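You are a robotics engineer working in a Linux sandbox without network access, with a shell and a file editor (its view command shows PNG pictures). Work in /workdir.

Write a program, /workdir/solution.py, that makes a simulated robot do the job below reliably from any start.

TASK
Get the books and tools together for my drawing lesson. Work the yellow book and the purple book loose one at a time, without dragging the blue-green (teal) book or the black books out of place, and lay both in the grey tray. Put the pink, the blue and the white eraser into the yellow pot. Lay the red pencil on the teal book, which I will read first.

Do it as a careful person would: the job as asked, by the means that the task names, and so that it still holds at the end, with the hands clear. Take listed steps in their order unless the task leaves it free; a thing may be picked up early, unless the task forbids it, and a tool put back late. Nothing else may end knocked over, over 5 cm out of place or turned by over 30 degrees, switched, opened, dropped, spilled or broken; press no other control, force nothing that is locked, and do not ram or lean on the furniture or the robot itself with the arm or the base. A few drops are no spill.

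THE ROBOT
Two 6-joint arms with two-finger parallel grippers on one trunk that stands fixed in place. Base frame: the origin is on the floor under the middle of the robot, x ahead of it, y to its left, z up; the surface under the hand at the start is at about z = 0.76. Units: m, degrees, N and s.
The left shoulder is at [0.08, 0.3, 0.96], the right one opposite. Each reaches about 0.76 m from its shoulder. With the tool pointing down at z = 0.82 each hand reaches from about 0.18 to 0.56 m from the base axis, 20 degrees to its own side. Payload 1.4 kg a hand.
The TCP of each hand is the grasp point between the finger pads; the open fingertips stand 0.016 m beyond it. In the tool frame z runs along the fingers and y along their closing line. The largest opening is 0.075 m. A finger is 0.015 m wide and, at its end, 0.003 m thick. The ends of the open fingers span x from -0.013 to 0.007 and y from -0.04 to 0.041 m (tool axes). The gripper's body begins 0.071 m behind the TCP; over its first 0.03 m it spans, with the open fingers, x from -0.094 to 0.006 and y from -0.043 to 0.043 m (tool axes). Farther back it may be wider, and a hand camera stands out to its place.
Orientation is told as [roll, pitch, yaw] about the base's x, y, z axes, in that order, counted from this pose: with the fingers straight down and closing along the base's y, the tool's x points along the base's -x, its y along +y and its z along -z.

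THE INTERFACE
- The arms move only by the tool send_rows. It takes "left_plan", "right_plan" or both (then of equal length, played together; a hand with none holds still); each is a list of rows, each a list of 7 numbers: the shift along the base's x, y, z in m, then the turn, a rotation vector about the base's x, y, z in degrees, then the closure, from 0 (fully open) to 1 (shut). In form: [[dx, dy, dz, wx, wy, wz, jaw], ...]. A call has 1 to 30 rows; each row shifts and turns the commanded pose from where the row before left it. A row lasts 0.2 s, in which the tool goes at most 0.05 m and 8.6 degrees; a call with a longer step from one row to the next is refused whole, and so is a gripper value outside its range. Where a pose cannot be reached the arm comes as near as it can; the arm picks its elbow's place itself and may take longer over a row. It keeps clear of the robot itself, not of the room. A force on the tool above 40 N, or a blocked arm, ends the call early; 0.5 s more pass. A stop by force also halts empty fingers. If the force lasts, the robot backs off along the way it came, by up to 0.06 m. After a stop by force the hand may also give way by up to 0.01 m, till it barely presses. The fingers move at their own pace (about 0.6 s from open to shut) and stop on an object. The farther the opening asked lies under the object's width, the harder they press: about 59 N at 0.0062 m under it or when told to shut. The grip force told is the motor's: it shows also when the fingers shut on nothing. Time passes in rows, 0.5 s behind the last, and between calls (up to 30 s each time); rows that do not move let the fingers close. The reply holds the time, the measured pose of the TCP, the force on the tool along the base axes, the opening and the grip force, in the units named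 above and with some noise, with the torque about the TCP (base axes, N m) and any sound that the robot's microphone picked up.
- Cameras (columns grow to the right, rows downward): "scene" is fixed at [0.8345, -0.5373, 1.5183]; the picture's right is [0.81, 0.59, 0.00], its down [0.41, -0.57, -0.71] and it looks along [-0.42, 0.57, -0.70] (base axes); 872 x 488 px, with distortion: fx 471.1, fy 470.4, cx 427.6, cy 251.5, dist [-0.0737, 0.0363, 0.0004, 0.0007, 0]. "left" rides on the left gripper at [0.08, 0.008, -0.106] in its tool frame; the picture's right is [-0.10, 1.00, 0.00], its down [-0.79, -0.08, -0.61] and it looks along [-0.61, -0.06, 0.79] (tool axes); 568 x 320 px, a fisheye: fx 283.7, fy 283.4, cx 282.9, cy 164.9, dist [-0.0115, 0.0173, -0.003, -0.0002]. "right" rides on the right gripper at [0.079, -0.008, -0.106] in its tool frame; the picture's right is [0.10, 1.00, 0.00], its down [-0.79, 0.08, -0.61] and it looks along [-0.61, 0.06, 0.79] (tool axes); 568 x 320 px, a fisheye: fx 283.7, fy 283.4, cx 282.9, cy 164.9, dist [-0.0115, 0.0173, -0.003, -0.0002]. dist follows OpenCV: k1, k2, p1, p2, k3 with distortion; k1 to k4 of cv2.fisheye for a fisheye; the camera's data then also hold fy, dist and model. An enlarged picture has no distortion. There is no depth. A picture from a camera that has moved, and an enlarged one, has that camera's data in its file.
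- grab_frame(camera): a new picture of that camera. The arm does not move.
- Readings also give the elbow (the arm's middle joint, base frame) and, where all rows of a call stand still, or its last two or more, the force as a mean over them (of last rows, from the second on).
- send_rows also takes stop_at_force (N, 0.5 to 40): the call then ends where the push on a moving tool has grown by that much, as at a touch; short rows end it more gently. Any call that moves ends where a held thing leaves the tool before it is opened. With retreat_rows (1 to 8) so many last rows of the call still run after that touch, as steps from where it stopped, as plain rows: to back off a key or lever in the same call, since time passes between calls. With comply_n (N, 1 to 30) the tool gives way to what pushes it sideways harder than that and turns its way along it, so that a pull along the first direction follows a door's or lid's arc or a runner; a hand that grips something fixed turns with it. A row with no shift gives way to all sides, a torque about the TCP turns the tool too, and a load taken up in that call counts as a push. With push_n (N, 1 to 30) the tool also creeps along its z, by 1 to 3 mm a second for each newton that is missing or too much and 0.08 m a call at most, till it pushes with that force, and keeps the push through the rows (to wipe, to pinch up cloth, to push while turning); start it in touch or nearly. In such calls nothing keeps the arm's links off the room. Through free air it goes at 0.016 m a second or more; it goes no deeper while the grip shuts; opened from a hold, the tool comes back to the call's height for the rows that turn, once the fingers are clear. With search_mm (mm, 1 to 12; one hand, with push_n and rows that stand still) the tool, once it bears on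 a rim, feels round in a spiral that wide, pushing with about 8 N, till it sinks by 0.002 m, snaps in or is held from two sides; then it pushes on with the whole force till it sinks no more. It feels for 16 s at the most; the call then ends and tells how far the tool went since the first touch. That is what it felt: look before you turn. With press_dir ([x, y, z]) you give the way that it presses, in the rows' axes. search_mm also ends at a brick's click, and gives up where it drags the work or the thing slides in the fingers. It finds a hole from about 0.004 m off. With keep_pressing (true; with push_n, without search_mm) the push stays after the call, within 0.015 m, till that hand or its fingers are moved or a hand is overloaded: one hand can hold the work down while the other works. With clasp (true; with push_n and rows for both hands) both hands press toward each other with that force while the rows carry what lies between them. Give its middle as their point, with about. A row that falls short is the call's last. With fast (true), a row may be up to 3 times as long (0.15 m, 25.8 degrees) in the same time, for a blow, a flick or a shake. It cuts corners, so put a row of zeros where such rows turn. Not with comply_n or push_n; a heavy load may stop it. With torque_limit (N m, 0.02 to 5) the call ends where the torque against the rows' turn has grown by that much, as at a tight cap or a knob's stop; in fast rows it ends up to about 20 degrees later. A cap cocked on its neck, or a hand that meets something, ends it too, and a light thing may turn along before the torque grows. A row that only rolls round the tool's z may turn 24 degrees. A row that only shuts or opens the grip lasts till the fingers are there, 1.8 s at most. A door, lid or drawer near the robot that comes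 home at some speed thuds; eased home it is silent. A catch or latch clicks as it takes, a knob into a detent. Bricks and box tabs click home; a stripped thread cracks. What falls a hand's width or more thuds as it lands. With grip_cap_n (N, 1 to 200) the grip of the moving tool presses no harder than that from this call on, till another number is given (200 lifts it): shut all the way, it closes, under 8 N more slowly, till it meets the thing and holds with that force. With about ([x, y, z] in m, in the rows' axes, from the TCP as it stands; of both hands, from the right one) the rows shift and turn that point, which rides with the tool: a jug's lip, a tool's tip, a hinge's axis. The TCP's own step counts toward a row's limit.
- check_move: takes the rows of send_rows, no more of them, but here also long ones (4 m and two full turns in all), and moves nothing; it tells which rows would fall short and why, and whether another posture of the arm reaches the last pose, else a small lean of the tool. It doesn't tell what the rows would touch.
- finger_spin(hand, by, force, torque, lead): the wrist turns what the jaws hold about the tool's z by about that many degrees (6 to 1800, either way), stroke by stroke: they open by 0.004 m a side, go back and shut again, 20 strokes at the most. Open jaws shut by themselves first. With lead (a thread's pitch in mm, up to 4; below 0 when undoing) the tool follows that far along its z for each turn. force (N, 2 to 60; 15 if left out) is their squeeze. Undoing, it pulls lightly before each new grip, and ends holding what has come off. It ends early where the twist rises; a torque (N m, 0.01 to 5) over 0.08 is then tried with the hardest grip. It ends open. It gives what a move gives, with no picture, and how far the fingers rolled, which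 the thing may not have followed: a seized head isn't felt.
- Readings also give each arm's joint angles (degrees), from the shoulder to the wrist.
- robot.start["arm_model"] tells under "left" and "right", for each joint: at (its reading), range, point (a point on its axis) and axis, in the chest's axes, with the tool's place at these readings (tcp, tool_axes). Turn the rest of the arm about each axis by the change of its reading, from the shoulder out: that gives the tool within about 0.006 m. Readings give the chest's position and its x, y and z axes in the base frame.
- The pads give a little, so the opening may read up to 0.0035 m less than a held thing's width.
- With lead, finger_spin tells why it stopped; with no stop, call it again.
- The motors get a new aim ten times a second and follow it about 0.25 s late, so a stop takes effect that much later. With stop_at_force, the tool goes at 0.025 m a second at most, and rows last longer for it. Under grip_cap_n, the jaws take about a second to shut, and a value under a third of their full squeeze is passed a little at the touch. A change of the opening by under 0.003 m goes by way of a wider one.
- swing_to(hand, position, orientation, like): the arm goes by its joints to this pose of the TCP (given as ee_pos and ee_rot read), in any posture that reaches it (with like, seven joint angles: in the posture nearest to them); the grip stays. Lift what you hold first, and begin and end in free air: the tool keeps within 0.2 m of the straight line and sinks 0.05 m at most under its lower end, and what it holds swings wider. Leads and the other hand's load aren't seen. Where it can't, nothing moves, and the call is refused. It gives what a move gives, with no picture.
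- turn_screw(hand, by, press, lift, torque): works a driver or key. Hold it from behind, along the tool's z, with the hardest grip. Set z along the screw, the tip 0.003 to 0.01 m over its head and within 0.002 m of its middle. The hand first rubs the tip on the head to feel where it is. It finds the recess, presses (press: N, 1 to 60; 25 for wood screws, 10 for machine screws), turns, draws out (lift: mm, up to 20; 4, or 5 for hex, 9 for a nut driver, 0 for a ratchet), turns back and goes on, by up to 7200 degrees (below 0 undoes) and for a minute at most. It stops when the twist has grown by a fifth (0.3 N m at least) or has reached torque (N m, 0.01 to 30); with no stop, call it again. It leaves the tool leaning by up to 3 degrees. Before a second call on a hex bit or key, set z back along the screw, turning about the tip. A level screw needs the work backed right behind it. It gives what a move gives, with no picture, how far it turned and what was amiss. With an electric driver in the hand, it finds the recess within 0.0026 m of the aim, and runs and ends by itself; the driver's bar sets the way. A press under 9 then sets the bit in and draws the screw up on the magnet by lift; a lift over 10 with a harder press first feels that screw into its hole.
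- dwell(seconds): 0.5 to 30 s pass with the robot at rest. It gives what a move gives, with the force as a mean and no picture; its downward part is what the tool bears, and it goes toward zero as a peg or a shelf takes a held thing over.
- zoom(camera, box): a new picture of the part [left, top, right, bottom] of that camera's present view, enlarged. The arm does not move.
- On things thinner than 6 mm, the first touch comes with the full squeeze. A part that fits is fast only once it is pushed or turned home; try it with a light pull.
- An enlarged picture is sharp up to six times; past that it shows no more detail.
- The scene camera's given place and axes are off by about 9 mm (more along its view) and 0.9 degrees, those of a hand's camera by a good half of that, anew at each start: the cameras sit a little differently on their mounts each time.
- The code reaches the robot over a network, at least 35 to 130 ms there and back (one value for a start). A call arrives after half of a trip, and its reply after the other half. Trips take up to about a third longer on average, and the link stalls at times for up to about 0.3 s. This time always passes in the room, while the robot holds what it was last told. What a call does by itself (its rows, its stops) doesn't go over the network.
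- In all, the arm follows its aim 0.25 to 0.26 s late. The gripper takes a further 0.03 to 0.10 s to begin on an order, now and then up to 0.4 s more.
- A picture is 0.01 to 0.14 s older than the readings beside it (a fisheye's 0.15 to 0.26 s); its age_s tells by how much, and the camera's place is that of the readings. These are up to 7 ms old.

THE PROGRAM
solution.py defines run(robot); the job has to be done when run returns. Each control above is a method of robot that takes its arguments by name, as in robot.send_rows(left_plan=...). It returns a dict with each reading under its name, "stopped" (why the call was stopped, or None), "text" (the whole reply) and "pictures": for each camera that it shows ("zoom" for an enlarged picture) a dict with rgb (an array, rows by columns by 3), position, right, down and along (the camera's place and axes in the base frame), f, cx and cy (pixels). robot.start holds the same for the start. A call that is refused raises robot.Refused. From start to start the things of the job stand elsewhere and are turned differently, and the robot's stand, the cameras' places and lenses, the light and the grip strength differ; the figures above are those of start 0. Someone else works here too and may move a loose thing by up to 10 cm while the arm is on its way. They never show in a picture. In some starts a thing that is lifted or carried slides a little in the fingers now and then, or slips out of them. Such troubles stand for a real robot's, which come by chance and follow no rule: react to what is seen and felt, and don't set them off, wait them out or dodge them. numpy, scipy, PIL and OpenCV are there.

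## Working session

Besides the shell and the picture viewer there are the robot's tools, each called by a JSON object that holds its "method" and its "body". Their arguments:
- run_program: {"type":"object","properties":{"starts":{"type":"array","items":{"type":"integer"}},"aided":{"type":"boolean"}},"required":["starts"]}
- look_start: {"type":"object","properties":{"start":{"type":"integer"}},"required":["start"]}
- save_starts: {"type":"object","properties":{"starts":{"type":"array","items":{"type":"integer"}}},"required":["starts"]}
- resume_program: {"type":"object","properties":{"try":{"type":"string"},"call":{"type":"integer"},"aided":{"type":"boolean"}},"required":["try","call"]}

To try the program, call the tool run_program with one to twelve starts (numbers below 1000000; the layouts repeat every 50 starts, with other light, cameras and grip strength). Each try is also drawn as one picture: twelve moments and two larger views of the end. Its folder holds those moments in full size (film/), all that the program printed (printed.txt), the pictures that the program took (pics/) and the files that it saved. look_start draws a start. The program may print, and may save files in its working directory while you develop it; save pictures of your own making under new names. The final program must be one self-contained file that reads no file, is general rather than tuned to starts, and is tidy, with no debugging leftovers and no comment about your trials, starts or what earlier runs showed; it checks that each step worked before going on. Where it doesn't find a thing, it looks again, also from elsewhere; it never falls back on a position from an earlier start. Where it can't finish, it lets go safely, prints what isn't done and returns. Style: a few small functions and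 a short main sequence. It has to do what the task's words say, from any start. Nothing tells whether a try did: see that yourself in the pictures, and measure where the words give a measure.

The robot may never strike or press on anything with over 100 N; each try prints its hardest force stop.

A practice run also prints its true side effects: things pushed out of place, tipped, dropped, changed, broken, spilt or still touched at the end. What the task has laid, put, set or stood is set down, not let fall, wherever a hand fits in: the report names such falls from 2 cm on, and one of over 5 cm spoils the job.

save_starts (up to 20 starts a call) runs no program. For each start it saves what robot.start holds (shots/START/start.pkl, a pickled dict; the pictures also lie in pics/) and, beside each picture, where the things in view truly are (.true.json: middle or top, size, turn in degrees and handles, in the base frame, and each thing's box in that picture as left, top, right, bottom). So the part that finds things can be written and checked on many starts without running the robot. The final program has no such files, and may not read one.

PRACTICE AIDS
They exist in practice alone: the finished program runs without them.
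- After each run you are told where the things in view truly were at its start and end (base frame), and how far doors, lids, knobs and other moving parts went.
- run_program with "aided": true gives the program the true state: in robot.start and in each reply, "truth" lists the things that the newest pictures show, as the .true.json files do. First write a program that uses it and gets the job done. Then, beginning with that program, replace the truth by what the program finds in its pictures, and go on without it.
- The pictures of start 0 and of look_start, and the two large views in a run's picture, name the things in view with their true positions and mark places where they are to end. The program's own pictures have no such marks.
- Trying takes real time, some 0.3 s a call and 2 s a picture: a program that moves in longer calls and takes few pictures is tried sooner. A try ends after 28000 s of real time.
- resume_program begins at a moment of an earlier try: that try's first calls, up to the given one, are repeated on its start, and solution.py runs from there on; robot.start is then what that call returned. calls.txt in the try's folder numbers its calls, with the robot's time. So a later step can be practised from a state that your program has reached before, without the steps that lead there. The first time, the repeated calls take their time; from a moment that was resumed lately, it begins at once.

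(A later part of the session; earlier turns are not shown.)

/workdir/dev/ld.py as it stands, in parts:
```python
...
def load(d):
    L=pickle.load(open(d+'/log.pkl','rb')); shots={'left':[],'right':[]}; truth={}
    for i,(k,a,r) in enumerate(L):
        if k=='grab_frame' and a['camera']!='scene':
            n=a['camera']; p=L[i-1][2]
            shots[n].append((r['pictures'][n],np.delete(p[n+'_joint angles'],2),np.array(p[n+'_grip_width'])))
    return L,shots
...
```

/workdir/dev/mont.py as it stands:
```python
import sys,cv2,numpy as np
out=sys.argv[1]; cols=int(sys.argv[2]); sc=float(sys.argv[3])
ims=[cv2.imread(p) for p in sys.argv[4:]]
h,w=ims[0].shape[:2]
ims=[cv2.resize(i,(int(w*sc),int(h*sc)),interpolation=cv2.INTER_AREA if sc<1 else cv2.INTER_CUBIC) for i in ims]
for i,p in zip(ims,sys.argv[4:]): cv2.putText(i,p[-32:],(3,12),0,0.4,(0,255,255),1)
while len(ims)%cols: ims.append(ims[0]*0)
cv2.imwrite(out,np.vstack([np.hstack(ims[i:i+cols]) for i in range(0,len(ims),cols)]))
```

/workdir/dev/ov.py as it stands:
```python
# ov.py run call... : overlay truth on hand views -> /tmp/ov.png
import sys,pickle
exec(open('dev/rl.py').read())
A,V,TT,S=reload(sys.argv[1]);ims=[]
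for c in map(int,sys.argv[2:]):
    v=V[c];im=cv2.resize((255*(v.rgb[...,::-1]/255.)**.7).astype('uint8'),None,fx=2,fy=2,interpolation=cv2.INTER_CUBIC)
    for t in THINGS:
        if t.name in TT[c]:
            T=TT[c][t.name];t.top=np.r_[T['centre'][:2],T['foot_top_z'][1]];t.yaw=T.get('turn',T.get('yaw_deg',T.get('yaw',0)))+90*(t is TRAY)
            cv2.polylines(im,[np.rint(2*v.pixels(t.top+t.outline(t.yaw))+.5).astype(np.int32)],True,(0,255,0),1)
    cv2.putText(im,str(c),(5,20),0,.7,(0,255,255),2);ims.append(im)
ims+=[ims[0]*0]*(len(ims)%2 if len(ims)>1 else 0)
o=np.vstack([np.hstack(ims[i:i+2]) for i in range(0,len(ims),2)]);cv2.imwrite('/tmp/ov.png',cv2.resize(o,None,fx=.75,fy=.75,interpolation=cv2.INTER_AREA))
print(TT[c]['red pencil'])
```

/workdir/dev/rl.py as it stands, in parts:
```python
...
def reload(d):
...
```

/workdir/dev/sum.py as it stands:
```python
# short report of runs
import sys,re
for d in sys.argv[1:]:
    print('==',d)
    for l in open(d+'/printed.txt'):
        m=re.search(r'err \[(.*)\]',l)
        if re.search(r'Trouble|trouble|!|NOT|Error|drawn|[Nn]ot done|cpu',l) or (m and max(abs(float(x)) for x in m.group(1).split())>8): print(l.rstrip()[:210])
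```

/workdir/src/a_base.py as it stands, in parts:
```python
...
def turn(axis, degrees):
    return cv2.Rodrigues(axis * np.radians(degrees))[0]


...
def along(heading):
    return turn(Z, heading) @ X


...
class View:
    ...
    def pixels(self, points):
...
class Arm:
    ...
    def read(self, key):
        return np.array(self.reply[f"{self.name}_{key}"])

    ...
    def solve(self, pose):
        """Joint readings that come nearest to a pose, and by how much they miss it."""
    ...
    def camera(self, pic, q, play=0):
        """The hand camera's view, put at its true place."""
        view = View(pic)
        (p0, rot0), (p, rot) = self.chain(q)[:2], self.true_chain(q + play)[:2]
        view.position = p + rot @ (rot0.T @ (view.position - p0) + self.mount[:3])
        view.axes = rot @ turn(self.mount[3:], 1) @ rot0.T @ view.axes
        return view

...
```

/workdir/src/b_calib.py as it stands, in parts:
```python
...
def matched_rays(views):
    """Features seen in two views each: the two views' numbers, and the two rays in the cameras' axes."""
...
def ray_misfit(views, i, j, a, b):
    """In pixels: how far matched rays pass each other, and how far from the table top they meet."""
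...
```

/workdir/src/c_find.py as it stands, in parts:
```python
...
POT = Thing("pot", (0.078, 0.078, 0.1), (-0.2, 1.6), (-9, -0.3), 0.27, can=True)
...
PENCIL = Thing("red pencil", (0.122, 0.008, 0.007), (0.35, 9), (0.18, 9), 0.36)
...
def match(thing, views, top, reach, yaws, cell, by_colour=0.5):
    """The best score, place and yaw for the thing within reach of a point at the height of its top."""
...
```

View /tmp/ov.png

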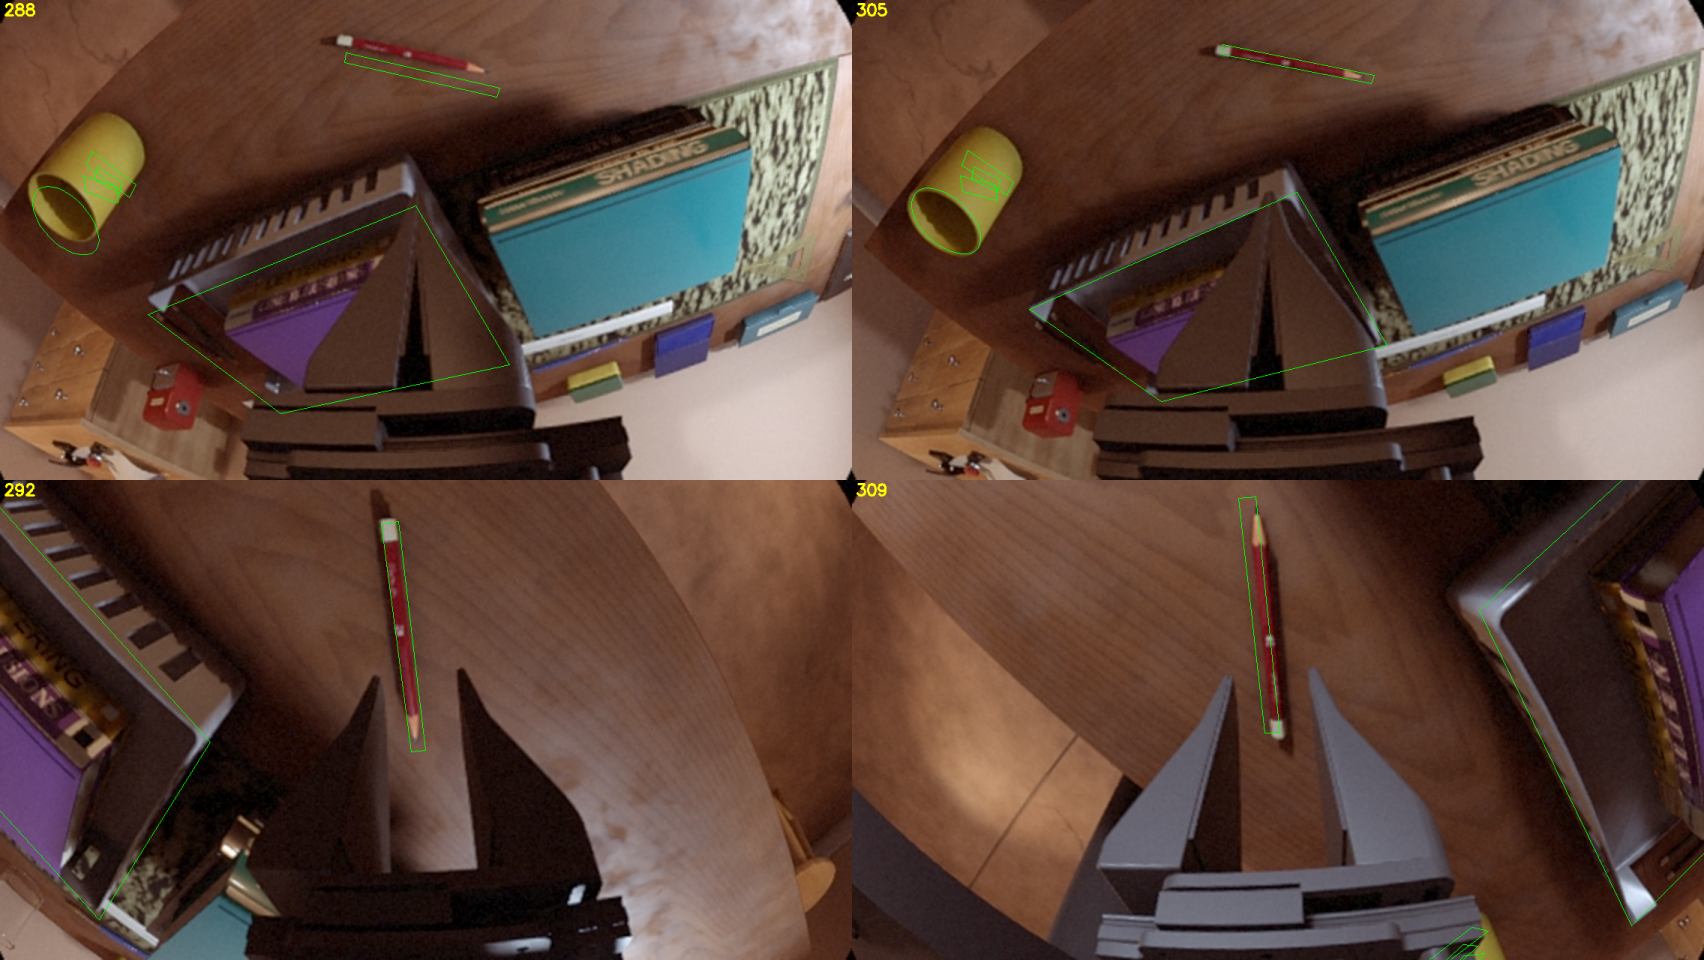

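```bash
cd /workdir; cat > dev/t15.py <<'EOF'
import sys,pickle
exec(open('dev/rl.py').read())
np.set_printoptions(precision=1,suppress=True,linewidth=220)
for d in sys.argv[1:]:
    A,V,TT,S=reload(d);L=pickle.load(open(d+'/log.pkl','rb'));i=-1;C={};cmd={};R={}
    for k,a,r in L:
        if k=='note':
            if 'command' in a: cmd[a['command'][0]]=a['command'][1]
            continue
        i+=1;C[i]=dict(cmd);R[i]=r
    for i,name,score,p,yaw in S:
        if i in V and i>70 and name in TT[i] and 'book' not in name and score>.27 and V[i].arm.name in C[i]:
            v=V[i];T=TT[i][name];t=np.r_[T['centre'][:2],p[2]];e=v.pixels(p)-v.pixels(t);h=v.arm.name
            if name in('tray',) : continue
            if np.abs(e).max()>3.5 or h=='left': print(d[-10:],i,h[0],name[:5],'px',e,'mm',(p-t)[:2]*1000,'q',v.q,'cmd-q',C[i][h]-v.q,'f',R[i-1][h+'_contact_force'],R[i-1][h+'_ft_torque'])
EOF
python dev/t15.py runs/019_* runs/017_*
```

```text
19_start11 204 r pot px [-5.7 -1.8] mm [ 0.5 -3.7] q [ 25.3  11.6 105.8  41.8  89.2  -4.9] cmd-q [-0.1 -0.7  0.8 -0.7  0.5  0.1] f [3.6, 2.3, 0.5] [0.01, 0.04, 0.02]
19_start11 288 l red p px [ -4.4 -12.4] mm [-16.   2.] q [19.4 32.2 61.9 75.8 92.3  8.1] cmd-q [ 0.1 -1.7  1.4 -0.8 -0.3  0.2] f [10.1, -2.8, 3.3] [0.08, 0.0, -0.02]
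19_start11 292 l red p px [ -5.3 -28.8] mm [-13. -18.] q [ 9.8 40.7 81.5 56.8 83.5 68.2] cmd-q [-0.   0.4  0.8 -0.4 -0.3  0.1] f [1.1, -0.3, 0.6] [0.02, 0.0, 0.01]
19_start11 305 l red p px [-3.8  0. ] mm [-2. -4.] q [21.9 29.1 64.4 74.5 92.1  8.1] cmd-q [ 0.2  0.4  0.5 -0.  -0.1  0.3] f [0.7, 0.8, 1.6] [0.03, 0.0, -0.02]
19_start11 309 l red p px [5.8 5.6] mm [ 0. -6.] q [ 30.4  31.6  96.7  44.4 101.6 -90.4] cmd-q [ 0.1  0.6  0.6 -0.4  0.2 -0.3] f [0.9, -0.8, 2.5] [0.0, 0.03, 0.05]
19_start11 346 l red p px [-4.4 -1.6] mm [-4. -4.] q [21.7 33.5 64.3 81.5 92.3 10.6] cmd-q [-1.8 -1.8 -2.9 -5.8 -0.3 -2.3] f [-5.5, 2.3, -1.2] [0.02, -0.08, -0.02]
019_start2 304 l red p px [-2.8  9.9] mm [  6. -11.] q [40.5 29.3 67.5 76.6 90.  -4.5] cmd-q [ 0.3 -1.1  0.5  0.1 -0.1  0.4] f [4.4, -3.5, 1.1] [0.03, -0.05, -0.05]
019_start2 308 l red p px [-0.4 12.5] mm [ 4. -8.] q [ 43.5  59.4  48.2  80.1  92.1 -16.5] cmd-q [-0.1  1.4 -1.   0.6 -0.1  0.2] f [-4.2, 3.0, 0.3] [0.02, 0.03, -0.06]
019_start2 325 l red p px [ 1.1 -4.7] mm [-6.   2.9] q [12.1 37.9 50.2 61.6 90.2 -4.7] cmd-q [-0.1 -1.3  1.1 -0.6 -0.3  0.5] f [6.3, -1.0, 2.2] [0.04, 0.05, 0.0]
19_start28 205 r pink  px [-0.5  5.4] mm [0. 4.] q [ 59.8  48.2  71.1  49.7 103.6 -29.1] cmd-q [ 0.  -1.3  0.4 -0.   0.5  0.1] f [2.8, 6.1, -0.6] [0.01, 0.04, 0.02]
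19_start28 321 r blue  px [5.8 1.3] mm [-1.  4.] q [ -1.4  31.4  96.5  48.5  89.9 -23.8] cmd-q [ 0.6 -0.6  1.4 -0.8  0.3  0.4] f [0.7, 0.4, 2.0] [0.01, 0.0, 0.0]
19_start28 353 r blue  px [4.6 0.5] mm [-1.  3.] q [ -1.2  31.6  96.2  48.7  89.9 -21.2] cmd-q [ 0.3 -0.7  1.5 -0.9  0.3  0.1] f [1.1, 0.0, 1.5] [0.03, 0.03, 0.01]
19_start28 384 r blue  px [6.6 0.1] mm [-2.  4.] q [ -3.5  22.8 108.8  35.3  86.2 -23.3] cmd-q [ 0.5 -0.5  0.8  0.1 -0.2  0.4] f [0.5, -0.2, 1.4] [-0.06, 0.03, -0.05]
19_start28 410 r blue  px [ 1.9 -4.1] mm [-5.  2.] q [-3.4 26.6 71.4 78.4 89.5  0.5] cmd-q [ 0.5  0.2 -0.9  0.6  0.7  0.3] f [-4.6, 0.5, -1.3] [0.05, -0.03, -0.01]
19_start28 414 r blue  px [6.5 0.1] mm [-2.  4.] q [ -3.3  22.2 109.4  35.5  86.1 -23.4] cmd-q [ 0.5 -0.1  0.5 -0.2 -0.   0.6] f [0.2, -0.3, 1.9] [-0.02, 0.05, 0.01]
19_start33 224 r pink  px [7.3 3.9] mm [-3.  8.] q [ 25.    2.6  90.8  39.5 103.3  16.2] cmd-q [-1.  -0.6  0.   0.5 -0.2 -0.7] f [3.5, 2.3, 2.3] [0.06, 0.0, 0.02]
19_start33 239 r pot px [2.5 7.2] mm [3.7 5. ] q [ 34.7  -1.3 122.6  39.9  88.5   2.4] cmd-q [-0.6 -1.   0.2 -0.   0.4 -0.7] f [2.2, 2.1, 0.8] [0.01, 0.07, 0.01]
19_start33 263 r blue  px [-3.8 -4.5] mm [-3.  3.] q [  0.8  -3.1 146.9  34.8  79.7  92.5] cmd-q [-0.2  0.9 -1.   1.  -0.5 -0.2] f [0.9, -0.7, 0.9] [-0.09, 0.03, 0.01]
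19_start33 272 r pot px [5.3 6.8] mm [2.4 6.3] q [ 34.1  -2.4 123.4  40.2  88.3   2.2] cmd-q [ 0.3  0.2 -0.8 -0.3  0.6 -0.5] f [-1.7, -1.8, -0.6] [0.0, 0.06, -0.02]
19_start33 299 r white px [5.5 1.6] mm [0. 4.] q [  1.9  18.7 117.3  42.6  88.8  -7.8] cmd-q [ 0.2  0.5  0.1  0.1  0.4 -0.4] f [0.8, -0.2, 1.8] [0.02, 0.02, -0.05]
19_start33 309 r pot px [5.3 7.1] mm [2.4 6.3] q [ 34.8  -1.8 122.3  40.4  88.5   2.1] cmd-q [-0.4 -0.4  0.3 -0.5  0.4 -0.4] f [2.1, 1.1, 0.2] [0.01, 0.01, 0.03]
19_start33 329 l red p px [-2.9 -1.2] mm [-3. -2.] q [25.  15.6 87.9 77.1 90.7 -3.3] cmd-q [ 0.5 -0.7  0.3 -0.2 -0.5  1. ] f [3.4, -1.5, 1.9] [0.05, 0.04, -0.05]
19_start33 333 l red p px [ -6.2 -21.4] mm [-8. 14.] q [ 34.4  29.5 102.7  55.5  96.  -38.1] cmd-q [ 0.1  0.6  0.4 -0.6  0.1  0.3] f [-0.2, -0.5, 1.3] [-0.07, 0.02, 0.03]
19_start33 349 l red p px [-6.4 -0.2] mm [-1. -6.] q [ 2.2 31.7 54.6 76.6 90.  -2.5] cmd-q [ 0.5 -1.2  1.1 -0.8  0.1  0.2] f [5.5, 0.1, 3.0] [-0.05, 0.06, 0.02]
```

```bash
cd /workdir; cat > dev/t16.py <<'EOF'
# per-view wrist pitch offset etc. by BA over all views of a run
import sys,pickle
exec(open('dev/rl.py').read())
from scipy.optimize import least_squares
np.set_printoptions(precision=2,suppress=True,linewidth=220)
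d=sys.argv[1];A,V,TT,S=reload(d)
R=[l[2] for l in pickle.load(open(d+'/log.pkl','rb')) if l[0]!='note']
h=sys.argv[2]
ids=[i for i in V if V[i].arm.name==h and V[i].position[2]>.93]
M=matched_rays([V[i] for i in ids]);n=len(M[0]);print(len(ids),n)
k=np.random.default_rng(0).permutation(n)[:6000];M=[m[k] for m in M];n=len(k)
arm=A[h];sig=np.array([.15,.15,.15,.6,.3,.3])
def mis(x):
    return np.concatenate(ray_misfit([arm.camera(V[i].pic,V[i].q,p) for i,p in zip(ids,x.reshape(-1,6)*sig)],*M))
x=np.zeros(6*len(ids))
for scale in (8,4,2,1,.5,.5):
    e,J=mis(x),approx_fprime(x,mis,1e-3);w=np.repeat([1,scale<3],n)/(scale**2+e**2)
    x-=np.linalg.solve(w*J.T@J+np.eye(len(x)),w*J.T@e+x)
print(np.median(abs(mis(x)[:n])))
for j,(i,p) in enumerate(zip(ids,x.reshape(-1,6)*sig)):
    print(i,((M[0]==j)|(M[1]==j)).sum(),p,'sum %.2f'%p[1:4].sum(),'q',V[i].q.round(),'pitch %.0f'%(V[i].q+arm.zero)[1:4].sum(),R[i-1][h+'_contact_force'])
EOF
time python dev/t16.py runs/019_start11 left
```

```text
28 28418
0.11951882567927148
4 130 [ 0.06  0.01  0.   -0.34 -0.01  0.  ] sum -0.33 q [ 23.  -5. 106.  77.  90.  23.] pitch 183 [1.9, 0.3, 1.3]
7 91 [ 0.02 -0.03 -0.01 -0.12  0.08 -0.13] sum -0.17 q [36. 22. 71. 82. 91. 31.] pitch 180 [-3.2, 3.4, -2.9]
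10 79 [ 0.12  0.03  0.02 -0.07  0.13 -0.29] sum -0.02 q [35. 34. 41. 83. 92.  5.] pitch 163 [1.3, -2.7, 1.1]
13 579 [ 0.08  0.1   0.06 -0.29 -0.1  -0.22] sum -0.14 q [14. 16. 50. 85. 96. 12.] pitch 156 [4.1, -0.5, 3.0]
16 179 [-0.11  0.21 -0.04 -0.32  0.2  -0.19] sum -0.15 q [ 25.  -0.  99.  41. 123. -56.] pitch 144 [2.8, -2.3, 2.9]
19 322 [ 0.03 -0.19 -0.08  0.04 -0.19 -0.08] sum -0.23 q [-16.  19.  74.  62.  84. -64.] pitch 159 [-4.2, -1.7, -2.1]
22 325 [-0.1  -0.01 -0.01 -0.2  -0.16 -0.06] sum -0.22 q [-16.  10.  85.  57.  78.  27.] pitch 157 [4.0, 1.9, 1.4]
25 386 [ 0.05  0.14 -0.01 -0.28  0.06 -0.01] sum -0.16 q [ -0. -12. 102.  42.  90.   0.] pitch 136 [2.7, 1.2, 2.8]
28 399 [ 0.03  0.25 -0.18 -0.18  0.06 -0.09] sum -0.11 q [ -0. -12. 103.  41.  90.   0.] pitch 136 [0.6, -0.4, 0.7]
70 636 [-0.04 -0.01  0.02 -0.23 -0.03 -0.1 ] sum -0.22 q [ 3. 21. 49. 75. 92.  7.] pitch 149 [-4.8, 0.9, -3.6]
73 312 [-0.   -0.02 -0.01 -0.11  0.09  0.07] sum -0.14 q [ 13.  23.  46.  77. 104. -30.] pitch 151 [-2.3, 1.8, -1.7]
86 787 [ 0.04  0.02 -0.06 -0.18  0.   -0.09] sum -0.21 q [ 3. 21. 48. 75. 92.  8.] pitch 149 [-4.8, 1.1, -3.6]
89 350 [ 0.09  0.03  0.02 -0.15  0.18  0.21] sum -0.11 q [ 13.  24.  45.  78. 104. -30.] pitch 151 [-4.1, 1.7, -4.4]
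121 757 [-0.04  0.01 -0.11 -0.09 -0.05 -0.08] sum -0.19 q [ 4. 20. 59. 66. 92.  8.] pitch 149 [-4.7, 0.7, -4.0]
124 380 [ 0.01 -0.03 -0.02 -0.13  0.14  0.08] sum -0.18 q [ 13.  22.  56.  68. 103. -30.] pitch 151 [-4.3, 1.8, -3.1]
138 874 [-0.11  0.01 -0.09 -0.12 -0.1  -0.18] sum -0.20 q [ 3. 21. 58. 66. 92.  8.] pitch 149 [-5.3, 0.2, -3.5]
141 382 [ 0.02 -0.09 -0.06 -0.01  0.12  0.06] sum -0.16 q [ 13.  23.  55.  68. 104. -30.] pitch 151 [-4.0, 1.4, -3.5]
282 877 [ 0.07 -0.13  0.03  0.2   0.06  0.17] sum 0.11 q [ 3. 41. 29. 78. 92.  8.] pitch 152 [-7.2, 1.5, -6.4]
285 302 [-0.03 -0.07  0.01  0.1   0.18 -0.06] sum 0.04 q [ 10.  44.  24.  76. 101. -32.] pitch 149 [-6.1, 2.3, -6.3]
288 445 [-0.13 -0.51 -0.64 -1.16  0.21 -0.07] sum -2.31 q [19. 32. 62. 76. 92.  8.] pitch 174 [10.1, -2.8, 3.3]
292 5 [ 0.05 -0.02 -0.03 -0.38 -0.17  0.04] sum -0.43 q [10. 41. 82. 57. 84. 68.] pitch 183 [1.1, -0.3, 0.6]
299 866 [-0.06 -0.03 -0.19 -0.01 -0.12 -0.13] sum -0.22 q [ 2. 25. 60. 60. 92.  8.] pitch 149 [-5.6, 0.6, -3.4]
302 378 [-0.07 -0.06  0.03 -0.2   0.02 -0.02] sum -0.23 q [ 11.  27.  58.  62. 103. -31.] pitch 151 [-5.2, 1.2, -4.1]
305 403 [-0.03 -0.05 -0.03 -0.13  0.19 -0.03] sum -0.21 q [22. 29. 64. 74. 92.  8.] pitch 172 [0.7, 0.8, 1.6]
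309 0 [0. 0. 0. 0. 0. 0.] sum 0.00 q [ 30.  32.  97.  44. 102. -90.] pitch 177 [0.9, -0.8, 2.5]
340 860 [ 0.24 -0.13  0.05 -0.43  0.05  0.08] sum -0.51 q [ 3. 41. 32. 80. 92.  8.] pitch 157 [-8.3, 0.9, -7.8]
343 592 [-0.21 -0.02 -0.04 -0.05 -0.11 -0.09] sum -0.11 q [ 15.  26.  65.  67. 111. -25.] pitch 162 [4.5, -1.9, 2.7]
346 304 [ 0.03 -0.1   0.06 -0.28  0.21  0.1 ] sum -0.32 q [22. 34. 64. 82. 92. 11.] pitch 184 [-5.5, 2.3, -1.2]
real	0m17.718s
user	0m19.994s
sys	0m0.686s
```

```bash
cd /workdir; ls runs/020_start11/pics | tail -8; cat > solution.py <<'EOF'
import numpy as np, cv2
def run(robot):
    P=[]
    for s in (0,0,0,0,0,0,0.5,0,0.5,0,1,0,3):
        if s: r=robot.dwell(seconds=s); print(r['t'],r['left_contact_force'],r['left_joint angles'])
        p=robot.grab_frame(camera='left')['pictures']['left'];P.append(p)
        g=lambda p:p['rgb'][:150,100:500].mean(2)
        print(p['position'],p['along'],p['age_s'],np.round(cv2.phaseCorrelate(cv2.GaussianBlur(g(P[0]),(0,0),1.5),cv2.GaussianBlur(g(p),(0,0),1.5),cv2.createHanningWindow((400,150),cv2.CV_64F))[0],1))
    r=robot.swing_to(hand='left',position=r['left_ee_pos'],orientation=r['left_ee_rot'])
    for s in (0.5,0):
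        if s: r=robot.dwell(seconds=s); print(r['t'],r['left_contact_force'],r['left_joint angles'])
        p=robot.grab_frame(camera='left')['pictures']['left'];P.append(p)
        print(p['position'],p['along'],p['age_s'],np.round(cv2.phaseCorrelate(cv2.GaussianBlur(g(P[0]),(0,0),1.5),cv2.GaussianBlur(g(p),(0,0),1.5),cv2.createHanningWindow((400,150),cv2.CV_64F))[0],1))
EOF
```

```text
341_left.json
341_left.png
342_left.json
342_left.png
343_left.json
343_left.png
```

{"method": "resume_program", "body": {"try": "019_start11", "call": 286}}

```text
start 11: the program ran to its end; ended at 456 s after 21 calls; force stops 0; side effects: none; picture: runs/021_start11/film.png
truly, at the start (base frame, m): book middle [0.62, 0.272, 0.913], turned 5.0 degrees; drawing tray middle [0.67, -0.05, 0.792], turned 0.0 degrees; book middle [0.64, 0.272, 0.879], turned 5.0 degrees; big eraser middle [0.373, 0.037, 0.766], turned -4.0 degrees; pencil pot middle [0.393, -0.147, 0.81], turned -177.0 degrees; eraser middle [0.491, -0.151, 0.766], turned 18.0 degrees; small eraser middle [0.433, -0.288, 0.765], turned 157.0 degrees; two B pencil middle [0.468, 0.164, 0.764], turned 51.0 degrees; book middle [0.66, 0.28, 0.845], turned 5.0 degrees; book middle [0.68, 0.276, 0.811], turned 5.0 degrees; book middle [0.68, 0.28, 0.777], turned 5.0 degrees; soft pencil middle [0.695, -0.335, 0.764], turned 3.0 degrees; hard pencil middle [0.7, -0.3, 0.764], turned -8.0 degrees; shavings drawer middle [0.766, -0.465, 0.781], slid to 0.0 (shut 0.0, open 0.05)
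truly, at the end (base frame, m): book middle [0.705, -0.048, 0.781], turned -163.0 degrees; drawing tray middle [0.67, -0.05, 0.792], turned 0.0 degrees; book middle [0.703, -0.041, 0.815], turned -160.0 degrees; pencil pot middle [0.393, -0.147, 0.81], turned -177.0 degrees; two B pencil middle [0.468, 0.164, 0.764], turned 51.0 degrees; book middle [0.66, 0.28, 0.845], turned 7.0 degrees; book middle [0.68, 0.276, 0.811], turned 9.0 degrees; book middle [0.68, 0.28, 0.777], turned 9.0 degrees
truly, parts that move: shavings drawer slides from 0 (shut) to 50 (open) mm: 0 at the start, 0 to 0 on the way, 0 at the end
[0.3521 0.1889 1.0726] [ 0.7158 -0.1915 -0.6716] 0.202 [0. 0.]
[0.3522 0.1889 1.0725] [ 0.7161 -0.1917 -0.6712] 0.215 [0.  1.1]
[0.3522 0.1889 1.0725] [ 0.7164 -0.1918 -0.6709] 0.219 [0.2 2.2]
[0.3523 0.1889 1.0725] [ 0.7165 -0.1918 -0.6708] 0.199 [0.5 6. ]
[0.3522 0.1889 1.0724] [ 0.7164 -0.1918 -0.6708] 0.202 [0.8 8.4]
[0.3523 0.1889 1.0724] [ 0.7165 -0.1918 -0.6707] 0.206 [ 1.3 11. ]
447.4 [10.2, -2.6, 2.8] [19.4, 32.2, 0.0, 62.3, 75.8, 92.3, 8.1]
[0.3518 0.1889 1.0712] [ 0.7133 -0.1903 -0.6746] 0.218 [-3.6  7.5]
[0.3518 0.1889 1.0712] [ 0.7133 -0.1904 -0.6745] 0.222 [-25.5  23.6]
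448.5 [7.5, -3.3, 3.1] [19.4, 32.1, 0.0, 62.3, 75.8, 92.3, 8.1]
[0.3517 0.1889 1.0712] [ 0.7134 -0.1904 -0.6745] 0.211 [-3.1  3.8]
[0.3517 0.1889 1.0712] [ 0.7134 -0.1905 -0.6745] 0.215 [ 19.5 -28.7]
450.2 [10.0, -3.2, 2.3] [19.4, 32.1, 0.0, 62.4, 75.8, 92.3, 8.1]
[0.3517 0.1889 1.0712] [ 0.7134 -0.1905 -0.6745] 0.215 [-1.8  2.3]
[0.3517 0.1889 1.0712] [ 0.7134 -0.1905 -0.6745] 0.219 [2.3 2. ]
453.9 [8.2, -2.5, 2.6] [19.4, 32.1, 0.0, 62.4, 75.8, 92.3, 8.1]
[0.3515 0.1889 1.0713] [ 0.7134 -0.1907 -0.6744] 0.201 [7.6 1.9]
455.9 [-0.8, 0.0, 0.1] [19.4, 32.1, 0.0, 62.5, 76.0, 92.3, 8.1]
[0.3508 0.1895 1.0715] [ 0.7099 -0.189  -0.6784] 0.216 [3.4 3.1]
[0.3508 0.1895 1.0715] [ 0.7099 -0.189  -0.6784] 0.219 [16.2 11.3]
```

```bash
cd /workdir; cp /tmp/keep.py solution.py; cat > /tmp/sh.py <<'EOF'
import cv2,numpy as np,glob,sys
F=sorted(glob.glob(sys.argv[1]+'/pics/*_left.png'))[-int(sys.argv[2]):]
g=lambda f:cv2.imread(f,0)
a=g(F[0]);m=np.zeros_like(a);m[:150]=1;p=cv2.goodFeaturesToTrack(a,60,.05,5,mask=m)
for f in F:
    q,s,_=cv2.calcOpticalFlowPyrLK(a,g(f),p,None);print(f,np.median((q-p)[:,0],0).round(2))
EOF
python /tmp/sh.py runs/021_start11 16
```

```text
runs/021_start11/pics/326_left.png [0. 0.]
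runs/021_start11/pics/327_left.png [0.19 0.7 ]
runs/021_start11/pics/328_left.png [0.4  1.91]
runs/021_start11/pics/329_left.png [0.79 4.58]
runs/021_start11/pics/330_left.png [1.08 6.52]
runs/021_start11/pics/331_left.png [1.34 8.45]
runs/021_start11/pics/333_left.png [21.9  40.29]
runs/021_start11/pics/334_left.png [ 5.86 42.38]
runs/021_start11/pics/336_left.png [ 6.01 42.32]
runs/021_start11/pics/337_left.png [ 5.89 42.41]
runs/021_start11/pics/339_left.png [ 5.9 42.3]
runs/021_start11/pics/340_left.png [21.15 41.43]
runs/021_start11/pics/342_left.png [ 6.06 42.41]
runs/021_start11/pics/345_left.png [ 5.91 43.21]
runs/021_start11/pics/346_left.png [ 5.73 43.33]
```

```bash
cd /workdir; cd runs/021_start11/pics; python ../../../dev/mont.py /tmp/m.png 2 1.3 326_left.png 331_left.png 333_left.png 346_left.png; cat 326_left.json | tr -d ' \n' | cut -c1-600; echo; cd ..; tail -32 calls.txt | cut -c1-200
```

```text
{"position":[0.3521,0.1889,1.0726],"right":[0.2845,0.9582,0.03],"down":[0.6378,-0.2125,0.7404],"along":[0.7158,-0.1915,-0.6716],"f":283.7,"cx":282.9,"cy":164.9,"fy":283.4,"dist":[-0.0115,0.0173,-0.003,-0.0002],"model":"fisheye","age_s":0.202}

276 424.7 s send_rows
277 427.3 s send_rows
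278 429.5 s send_rows
279 433.9 s send_rows
280 438.3 s send_rows
281 439.4 s dwell
282 439.4 s grab_frame
283 441.9 s send_rows
284 442.9 s dwell
285 443.0 s grab_frame
286 445.9 s send_rows
287 445.9 s grab_frame
288 446.0 s grab_frame
289 446.1 s grab_frame
290 446.2 s grab_frame
291 446.2 s grab_frame
292 446.3 s grab_frame
293 447.4 s dwell
294 447.4 s grab_frame
295 447.5 s grab_frame
296 448.5 s dwell
297 448.6 s grab_frame
298 448.7 s grab_frame
299 450.2 s dwell
300 450.3 s grab_frame
301 450.4 s grab_frame
302 453.9 s dwell
303 454.0 s grab_frame
304 454.8 s swing_to
305 455.9 s dwell
306 455.9 s grab_frame
307 456.0 s grab_frame
```

View /tmp/m.png

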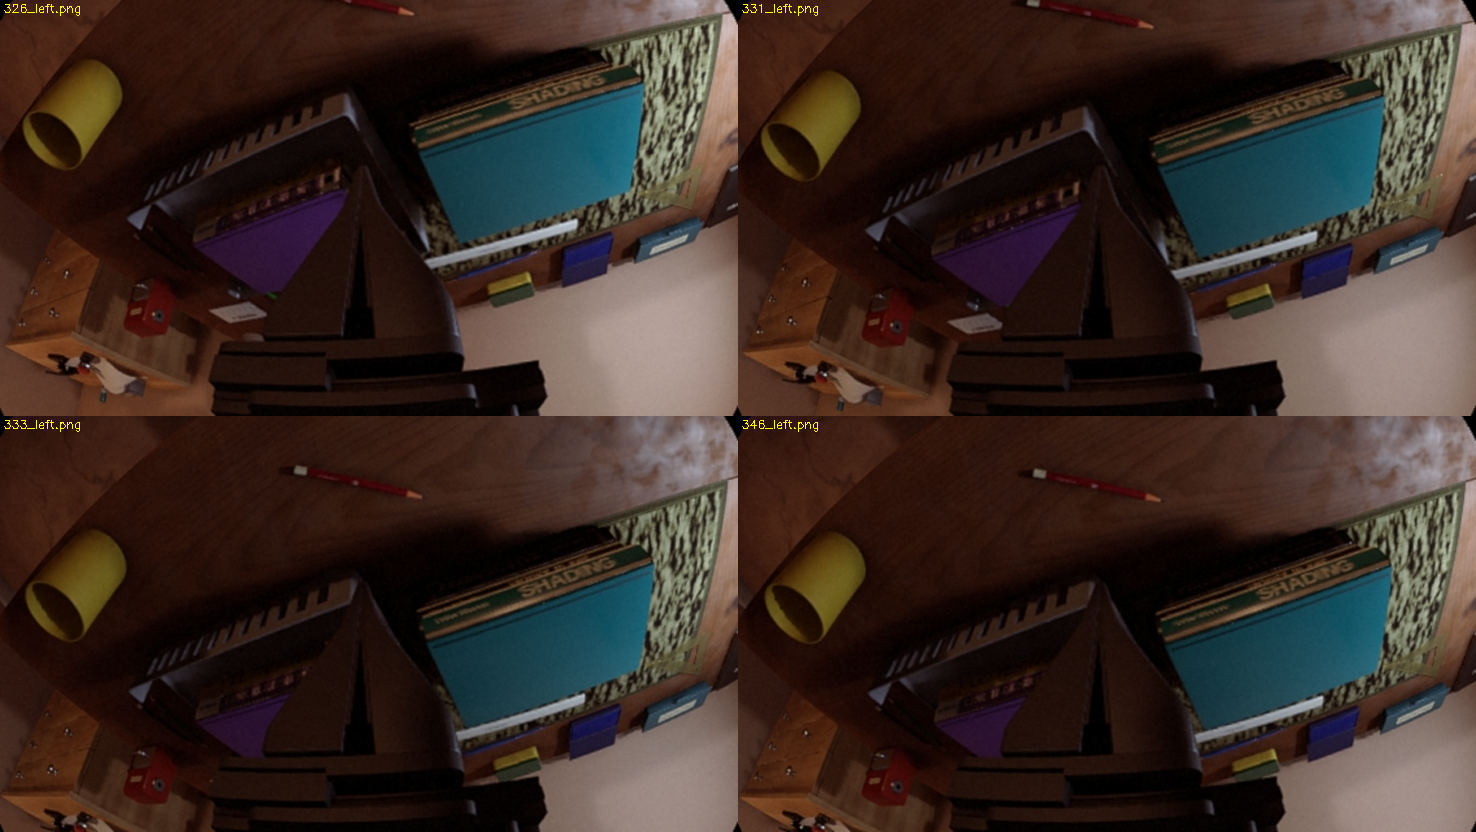

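```bash
cd /workdir; sed -i 's/^    print(i,((M\[0\]==j)/    if np.abs(np.r_[p[1:4].sum(),p[0],p[4:]]).max()>float(sys.argv[3]): print(i,((M[0]==j)/' dev/t16.py; (for r in 019_start2 019_start33; do echo $r left; python dev/t16.py runs/$r left .4; done > /tmp/a.txt) & for r in 019_start33 019_start11; do echo $r right; python dev/t16.py runs/$r right .5; done; wait; cat /tmp/a.txt; head -2 runs/019_start{2,33,28}/printed.txt
```

```text
019_start33 right
44 43439
0.12831628793804575
019_start11 right
36 29514
0.13817323232730294
019_start2 left
26 20442
0.10111884755644436
308 47 [ 0.    0.08  0.05 -0.71  0.13  0.11] sum -0.57 q [ 44.  59.  48.  80.  92. -16.] pitch 188 [-4.2, 3.0, 0.3]
019_start33 left
22 19178
0.11520610670133033
19 394 [-0.24 -0.01 -0.08 -0.03 -0.44 -0.19] sum -0.12 q [-16.  20.  73.  62.  84. -64.] pitch 154 [-4.8, -1.4, -2.5]
==> runs/019_start2/printed.txt <==
left [-0.3  0.4 -0.9  0.6  0.1  4.2] [-4.5  4.6  1.3] [0.8 0.3 1.9]
right [-0.3 -0.1  0.3  0.7 -1.2 -0.3] [ 5.3  3.2 -6.4] [ 6.5 -1.   2.1]

==> runs/019_start33/printed.txt <==
left [-0.3 -0.5  0.  -0.4 -0.2  2.1] [-5.4 -1.3 -5.3] [ 0.6 -1.6  3.2]
right [-0.2 -0.1 -0.1  0.1  0.8 -2.6] [ 3.3 -0.1 -5. ] [2.3 7.4 6.2]

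==> runs/019_start28/printed.txt <==
left [-0.7 -0.4 -1.  -0.7 -1.7 -0.7] [-6.6  4.   3.1] [-5.6 -1.9 -3.7]
right [-0.4 -0.9 -0.4  4.  -0.2 -1.7] [ 1.8  0.2 -2.4] [15.2  5.2 -6.6]
```

```bash
cd /workdir; wc -l solution.py
python dev/ov.py runs/019_start2 304 308 >/dev/null; cp /tmp/ov.png /tmp/ov1.png; python dev/sum.py runs/019_start28 | head -30
```

```text
901 solution.py
== runs/019_start28
   [110] seen yellow book 0.71 [ 0.568 -0.074  0.798] 91.3 err [-11.   0.   0.]
   [181] NOT SEEN pot 0.25 [ 0.295 -0.179  0.86 ] 0 err [-4.  2.  0.]
Trouble: the pot has moved
   [181] trouble rows 14 w 0.0230 f [2.3, 1.1, 0.3] | pink eraser [0.296, -0.183, 0.897] [0.885, 0.91]
  ! 211 send_rows ['stopped in row 2 (right hand): the held thing left the tool; the commanded pose is now the measured one']
Trouble: the right arm was stopped: stopped in row 2 (right hand): the held thing left the tool; the commanded pose is now the measured one
   [211] trouble rows 14 w 0.0029 f [1.8, 0.9, 0.2]
   [249] NOT SEEN pink eraser 0.44 [0.342 0.058 0.773] 90.4 err [-4. -0.  0.]
Trouble: the pink eraser is not to be seen
   [249] trouble rows 13 w 0.0000 f [3.5, 0.7, 3.0]
   [298] NOT SEEN pot 0.25 [ 0.295 -0.179  0.86 ] 0 err [-4.  2.  0.]
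Trouble: the pot has moved
   [298] trouble rows 13 w 0.0225 f [2.7, 2.1, 2.0] | pink eraser [0.296, -0.186, 0.905] [0.889, 0.92]
   [331] NOT SEEN pot 0.26 [ 0.295 -0.177  0.86 ] 0 err [-4.  4.  0.]
Trouble: the pot has moved
   [331] trouble rows 10 w 0.0174 f [2.8, 1.2, 1.4] | blue eraser [0.296, -0.188, 0.903] [0.893, 0.914]
   [361] NOT SEEN pot 0.26 [ 0.297 -0.177  0.86 ] 0 err [-2.  4.  0.]
Trouble: the pot has moved
   [361] trouble rows 10 w 0.0174 f [2.9, 0.2, 0.5] | blue eraser [0.298, -0.187, 0.904] [0.893, 0.914]
   [392] NOT SEEN pot 0.25 [ 0.295 -0.179  0.86 ] 0 err [-4.  2.  0.]
Trouble: the pot has moved
   [392] trouble rows 10 w 0.0174 f [1.9, 0.4, 1.3] | blue eraser [0.295, -0.185, 0.902] [0.894, 0.91]
   [422] NOT SEEN pot 0.25 [ 0.295 -0.179  0.86 ] 0 err [-4.  2.  0.]
Trouble: the pot has moved
   [422] trouble rows 10 w 0.0174 f [3.2, 0.5, 1.2] | blue eraser [0.295, -0.186, 0.9] [0.892, 0.908]
cpu 37
```

View /tmp/ov1.png

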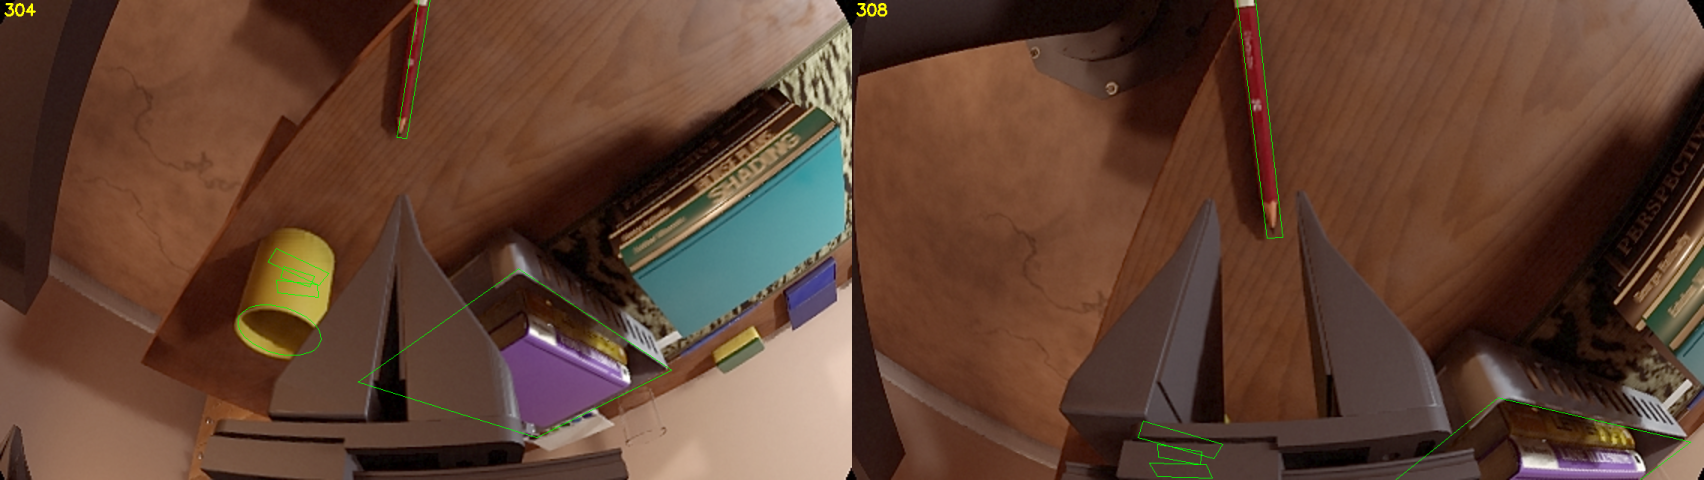

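```bash
cd /workdir; ls runs | tr '\n' ' '; cat dev/t13.py; cat > dev/t17.py <<'EOF'
import sys,pickle
exec(open('dev/rl.py').read())
np.set_printoptions(precision=2,suppress=True,linewidth=220)
for d in sys.argv[1:]:
    A,V,TT,S=reload(d)
    for i,name,score,p,yaw in S:
        if i in V and i>64 and name in TT[i]:
            T=TT[i][name];t=np.r_[T['centre'][:2],p[2]]
            if name=='red pencil':
                o=[]
                for l in (.122,.1,.092):
                    PENCIL.size[0]=l;s,q,y=match(PENCIL,[V[i]],t,.06,np.arange(0,180,2.),.002);o.append('%.2f %s'%(s,((q-t)@turn(Z,T['yaw'])*1000)[:2].round()))
                print(d[5:],i,name,*o)
            if name=='pot' and V[i].width>.005:
                o=[]
                for bc in (.5,.25,0):
                    s,q,y=match(POT,[V[i]],t,.03,[0],.0026,bc);s2=max(match(POT,[V[i]],t+.075*along(a),.03,[0],.0026,bc)[0] for a in range(0,360,60));o.append('%.2f(%.2f) %s'%(s,s2,((q-t)*1000)[:2].round()))
                print(d[5:],i,name,*o)
EOF
python dev/t17.py runs/015_* runs/016_* runs/017_* runs/019_*
```

```text
002_start1 004_start2 005_start2 006_start5 007_start5 008_start5 009_start5 010_start5 011_start11 011_start21 011_start6 012_start0 012_start11 012_start12 012_start2 012_start22 012_start28 012_start3 012_start38 012_start39 012_start4 012_start7 012_start8 013_start5 014_start22 014_start8 015_start0 016_start11 016_start22 016_start8 017_start11 017_start33 018_start11 019_start11 019_start2 019_start28 019_start33 020_start11 021_start11 # global search on logged surveys: true score and best false score
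exec(open('dev/rl.py').read())
C=pickle.load(open('dev/cal.pkl','rb'))
def surveyed(d):
    L,S=load(d)
    if (d,'left') in C:
        V=[]
        for n in S:
            a=Arm(Fake(L[0][2]),n); a.zero,a.mount,a.shift=C[d,n]; V+=[a.view(*s) for s in S[n][:5]+S[n][6:]]
    else:
        _,W,_,S=reload(d);V=[W[k] for k in sorted(W) if k<S[0][0] and W[k].width<.01]
    return V,truths(L)
NM={YELLOW:'book4',TRAY:'drawing tray',POT:'pencil pot',PINK:'big eraser',BLUE:'small eraser',WHITE:'eraser',PENCIL:'two B pencil'}
if __name__=='__main__':
  for d in sys.argv[1:]:
    V,T=surveyed(d);o=d[5:].ljust(12)
    for th,n in NM.items():
        R=[];seen=lambda t,s,p,n:R.append((s,p))
        src=open('src/c_find.py').read();exec(src[src.index('def locate'):])
        th.top=None;search_desk(th,V);c=np.array(T[n]['centre'][:2]);e=np.linalg.norm((R[0][1] if th.top is None else th.top)[:2]-c)*1000
        th.top=np.r_[c,T[n]['foot_top_z'][1]];th.yaw=T[n]['yaw']*(th is not YELLOW)+90*(th in(YELLOW,TRAY));keep=th.top,th.yaw
        for v in V:v.hide(th.corners(),2)
        search_desk(th,V);th.top,th.yaw=keep
        o+=' | %s %.2f %3.0f f%.2f'%(th.name[:4],R[0][0],e,R[1][0])
    print(o,R[1][1][:2],flush=True)
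015_start0 79 pot 0.61(0.17) [-21. -16.] 0.62(0.17) [-21. -16.] 0.67(0.33) [-21. -13.]
015_start0 135 pot 0.55(0.15) [ 3. -5.] 0.68(0.15) [ 3. -5.] 0.87(0.38) [ 3. -3.]
015_start0 169 pot 0.51(0.12) [-5. -3.] 0.62(0.12) [ 0. -5.] 0.81(0.38) [ 3. -3.]
016_start8 303 pot 0.53(0.09) [-10.   3.] 0.60(0.12) [-3. -3.] 0.76(0.38) [ 0. -3.]
016_start8 342 pot 0.50(0.15) [-23.   3.] 0.48(0.16) [-23.   3.] 0.58(0.40) [ 3. -3.]
016_start8 383 pot 0.50(0.14) [-26.   3.] 0.48(0.21) [-23.   3.] 0.57(0.36) [ 3. -3.]
016_start8 424 pot 0.47(0.17) [-26.   3.] 0.45(0.22) [-26.   3.] 0.57(0.38) [ 3. -3.]
016_start8 463 pot 0.45(0.13) [-23.   3.] 0.44(0.17) [-23.   3.] 0.58(0.34) [ 3. -3.]
016_start8 502 pot 0.56(0.13) [ 3. -5.] 0.68(0.15) [ 3. -3.] 0.86(0.37) [ 0. -3.]
016_start8 533 pot 0.49(0.09) [-16.   3.] 0.63(0.13) [ 0. -5.] 0.87(0.34) [ 0. -3.]
016_start8 560 red pencil 0.63 [-7.  2.] 0.71 [-13.   3.] 0.72 [-7.  2.]
016_start8 563 red pencil 0.53 [0. 0.] 0.62 [-10.  -0.] 0.62 [-13.  -0.]
016_start8 577 red pencil 0.73 [ 2. -8.] 0.84 [ 2. -8.] 0.88 [-2. -8.]
017_start11 374 pot 0.46(0.11) [ 0. -3.] 0.55(0.15) [ 0. -3.] 0.65(0.28) [ 0. -3.]
017_start11 404 pot 0.58(0.09) [-5. -3.] 0.66(0.11) [-3. -3.] 0.77(0.27) [-3. -3.]
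017_start11 434 pot 0.55(0.09) [-8. -3.] 0.62(0.12) [-5. -3.] 0.71(0.31) [-3. -3.]
017_start33 288 pot 0.45(0.15) [0. 5.] 0.53(0.16) [0. 5.] 0.65(0.45) [3. 5.]
017_start33 326 pot 0.41(0.14) [-3.  3.] 0.50(0.15) [0. 5.] 0.62(0.46) [3. 5.]
017_start33 348 red pencil 0.59 [ 2. -5.] 0.67 [ 5. -4.] 0.71 [ 1. -4.]
017_start33 351 red pencil 0.55 [-14.  -3.] 0.64 [-6. -4.] 0.70 [ 1. -4.]
017_start33 364 red pencil 0.62 [ 2. -5.] 0.69 [ 5. -4.] 0.74 [ 1. -4.]
017_start33 367 red pencil 0.53 [-17.  -5.] 0.62 [-4. -5.] 0.68 [ 1. -4.]
017_start33 381 red pencil 0.75 [-4.  5.] 0.84 [0. 4.] 0.90 [-4.  5.]
019_start11 204 pot 0.45(0.15) [ 3. -3.] 0.54(0.17) [ 3. -3.] 0.66(0.31) [ 3. -3.]
019_start11 235 pot 0.45(0.10) [ 0. -3.] 0.53(0.10) [ 0. -3.] 0.65(0.29) [3. 0.]
019_start11 268 pot 0.43(0.09) [-3.  0.] 0.52(0.11) [0. 0.] 0.65(0.37) [0. 0.]
019_start11 288 red pencil 0.61 [-9. 14.] 0.72 [-6. 13.] 0.71 [-19.  13.]
019_start11 292 red pencil 0.50 [-24.  -2.] 0.60 [-13.  -0.] 0.62 [-4. -1.]
019_start11 305 red pencil 0.62 [-4. -1.] 0.71 [-2. -1.] 0.72 [-7. -1.]
019_start11 309 red pencil 0.52 [-5. -4.] 0.63 [-13.  -3.] 0.66 [-7. -3.]
019_start11 346 red pencil 0.64 [-6.  0.] 0.74 [-16.  -0.] 0.75 [-8.  1.]
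019_start2 216 pot 0.41(0.12) [ 0. -3.] 0.50(0.16) [ 0. -3.] 0.60(0.30) [ 0. -3.]
019_start2 248 pot 0.42(0.13) [-16.  -5.] 0.49(0.13) [0. 0.] 0.63(0.32) [0. 0.]
019_start2 281 pot 0.41(0.12) [-18.  -5.] 0.49(0.14) [ 0. -3.] 0.63(0.33) [ 0. -3.]
019_start2 304 red pencil 0.58 [ 6. -2.] 0.69 [ 3. -2.] 0.75 [-4. -2.]
019_start2 308 red pencil 0.55 [ 7. -0.] 0.64 [ 2. -1.] 0.70 [-6. -1.]
019_start2 325 red pencil 0.73 [ 1. -6.] 0.85 [ 4. -7.] 0.87 [-3. -6.]
019_start28 181 pot 0.41(0.17) [-3.  3.] 0.48(0.18) [0. 3.] 0.56(0.33) [0. 3.]
019_start28 298 pot 0.40(0.17) [-3.  3.] 0.47(0.15) [0. 3.] 0.56(0.32) [0. 3.]
019_start28 331 pot 0.42(0.13) [-3.  3.] 0.49(0.14) [0. 3.] 0.58(0.32) [0. 3.]
019_start28 361 pot 0.43(0.14) [-3.  3.] 0.50(0.14) [0. 3.] 0.59(0.33) [0. 3.]
019_start28 392 pot 0.42(0.15) [-3.  3.] 0.49(0.14) [0. 3.] 0.58(0.32) [0. 3.]
019_start28 422 pot 0.41(0.14) [-3.  3.] 0.48(0.13) [0. 3.] 0.57(0.31) [0. 3.]
019_start33 239 pot 0.40(0.12) [3. 5.] 0.50(0.15) [3. 5.] 0.64(0.48) [5. 5.]
019_start33 272 pot 0.40(0.13) [-16.  -8.] 0.47(0.16) [0. 5.] 0.63(0.48) [5. 8.]
019_start33 309 pot 0.40(0.13) [-13.  -5.] 0.49(0.15) [0. 5.] 0.66(0.46) [3. 5.]
019_start33 329 red pencil 0.62 [-1. -4.] 0.71 [ 5. -4.] 0.75 [ 1. -4.]
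019_start33 333 red pencil 0.55 [-16.  -3.] 0.64 [ 3. -3.] 0.70 [-1. -4.]
019_start33 349 red pencil 0.75 [-2.  4.] 0.85 [0. 4.] 0.89 [-4.  5.]
```

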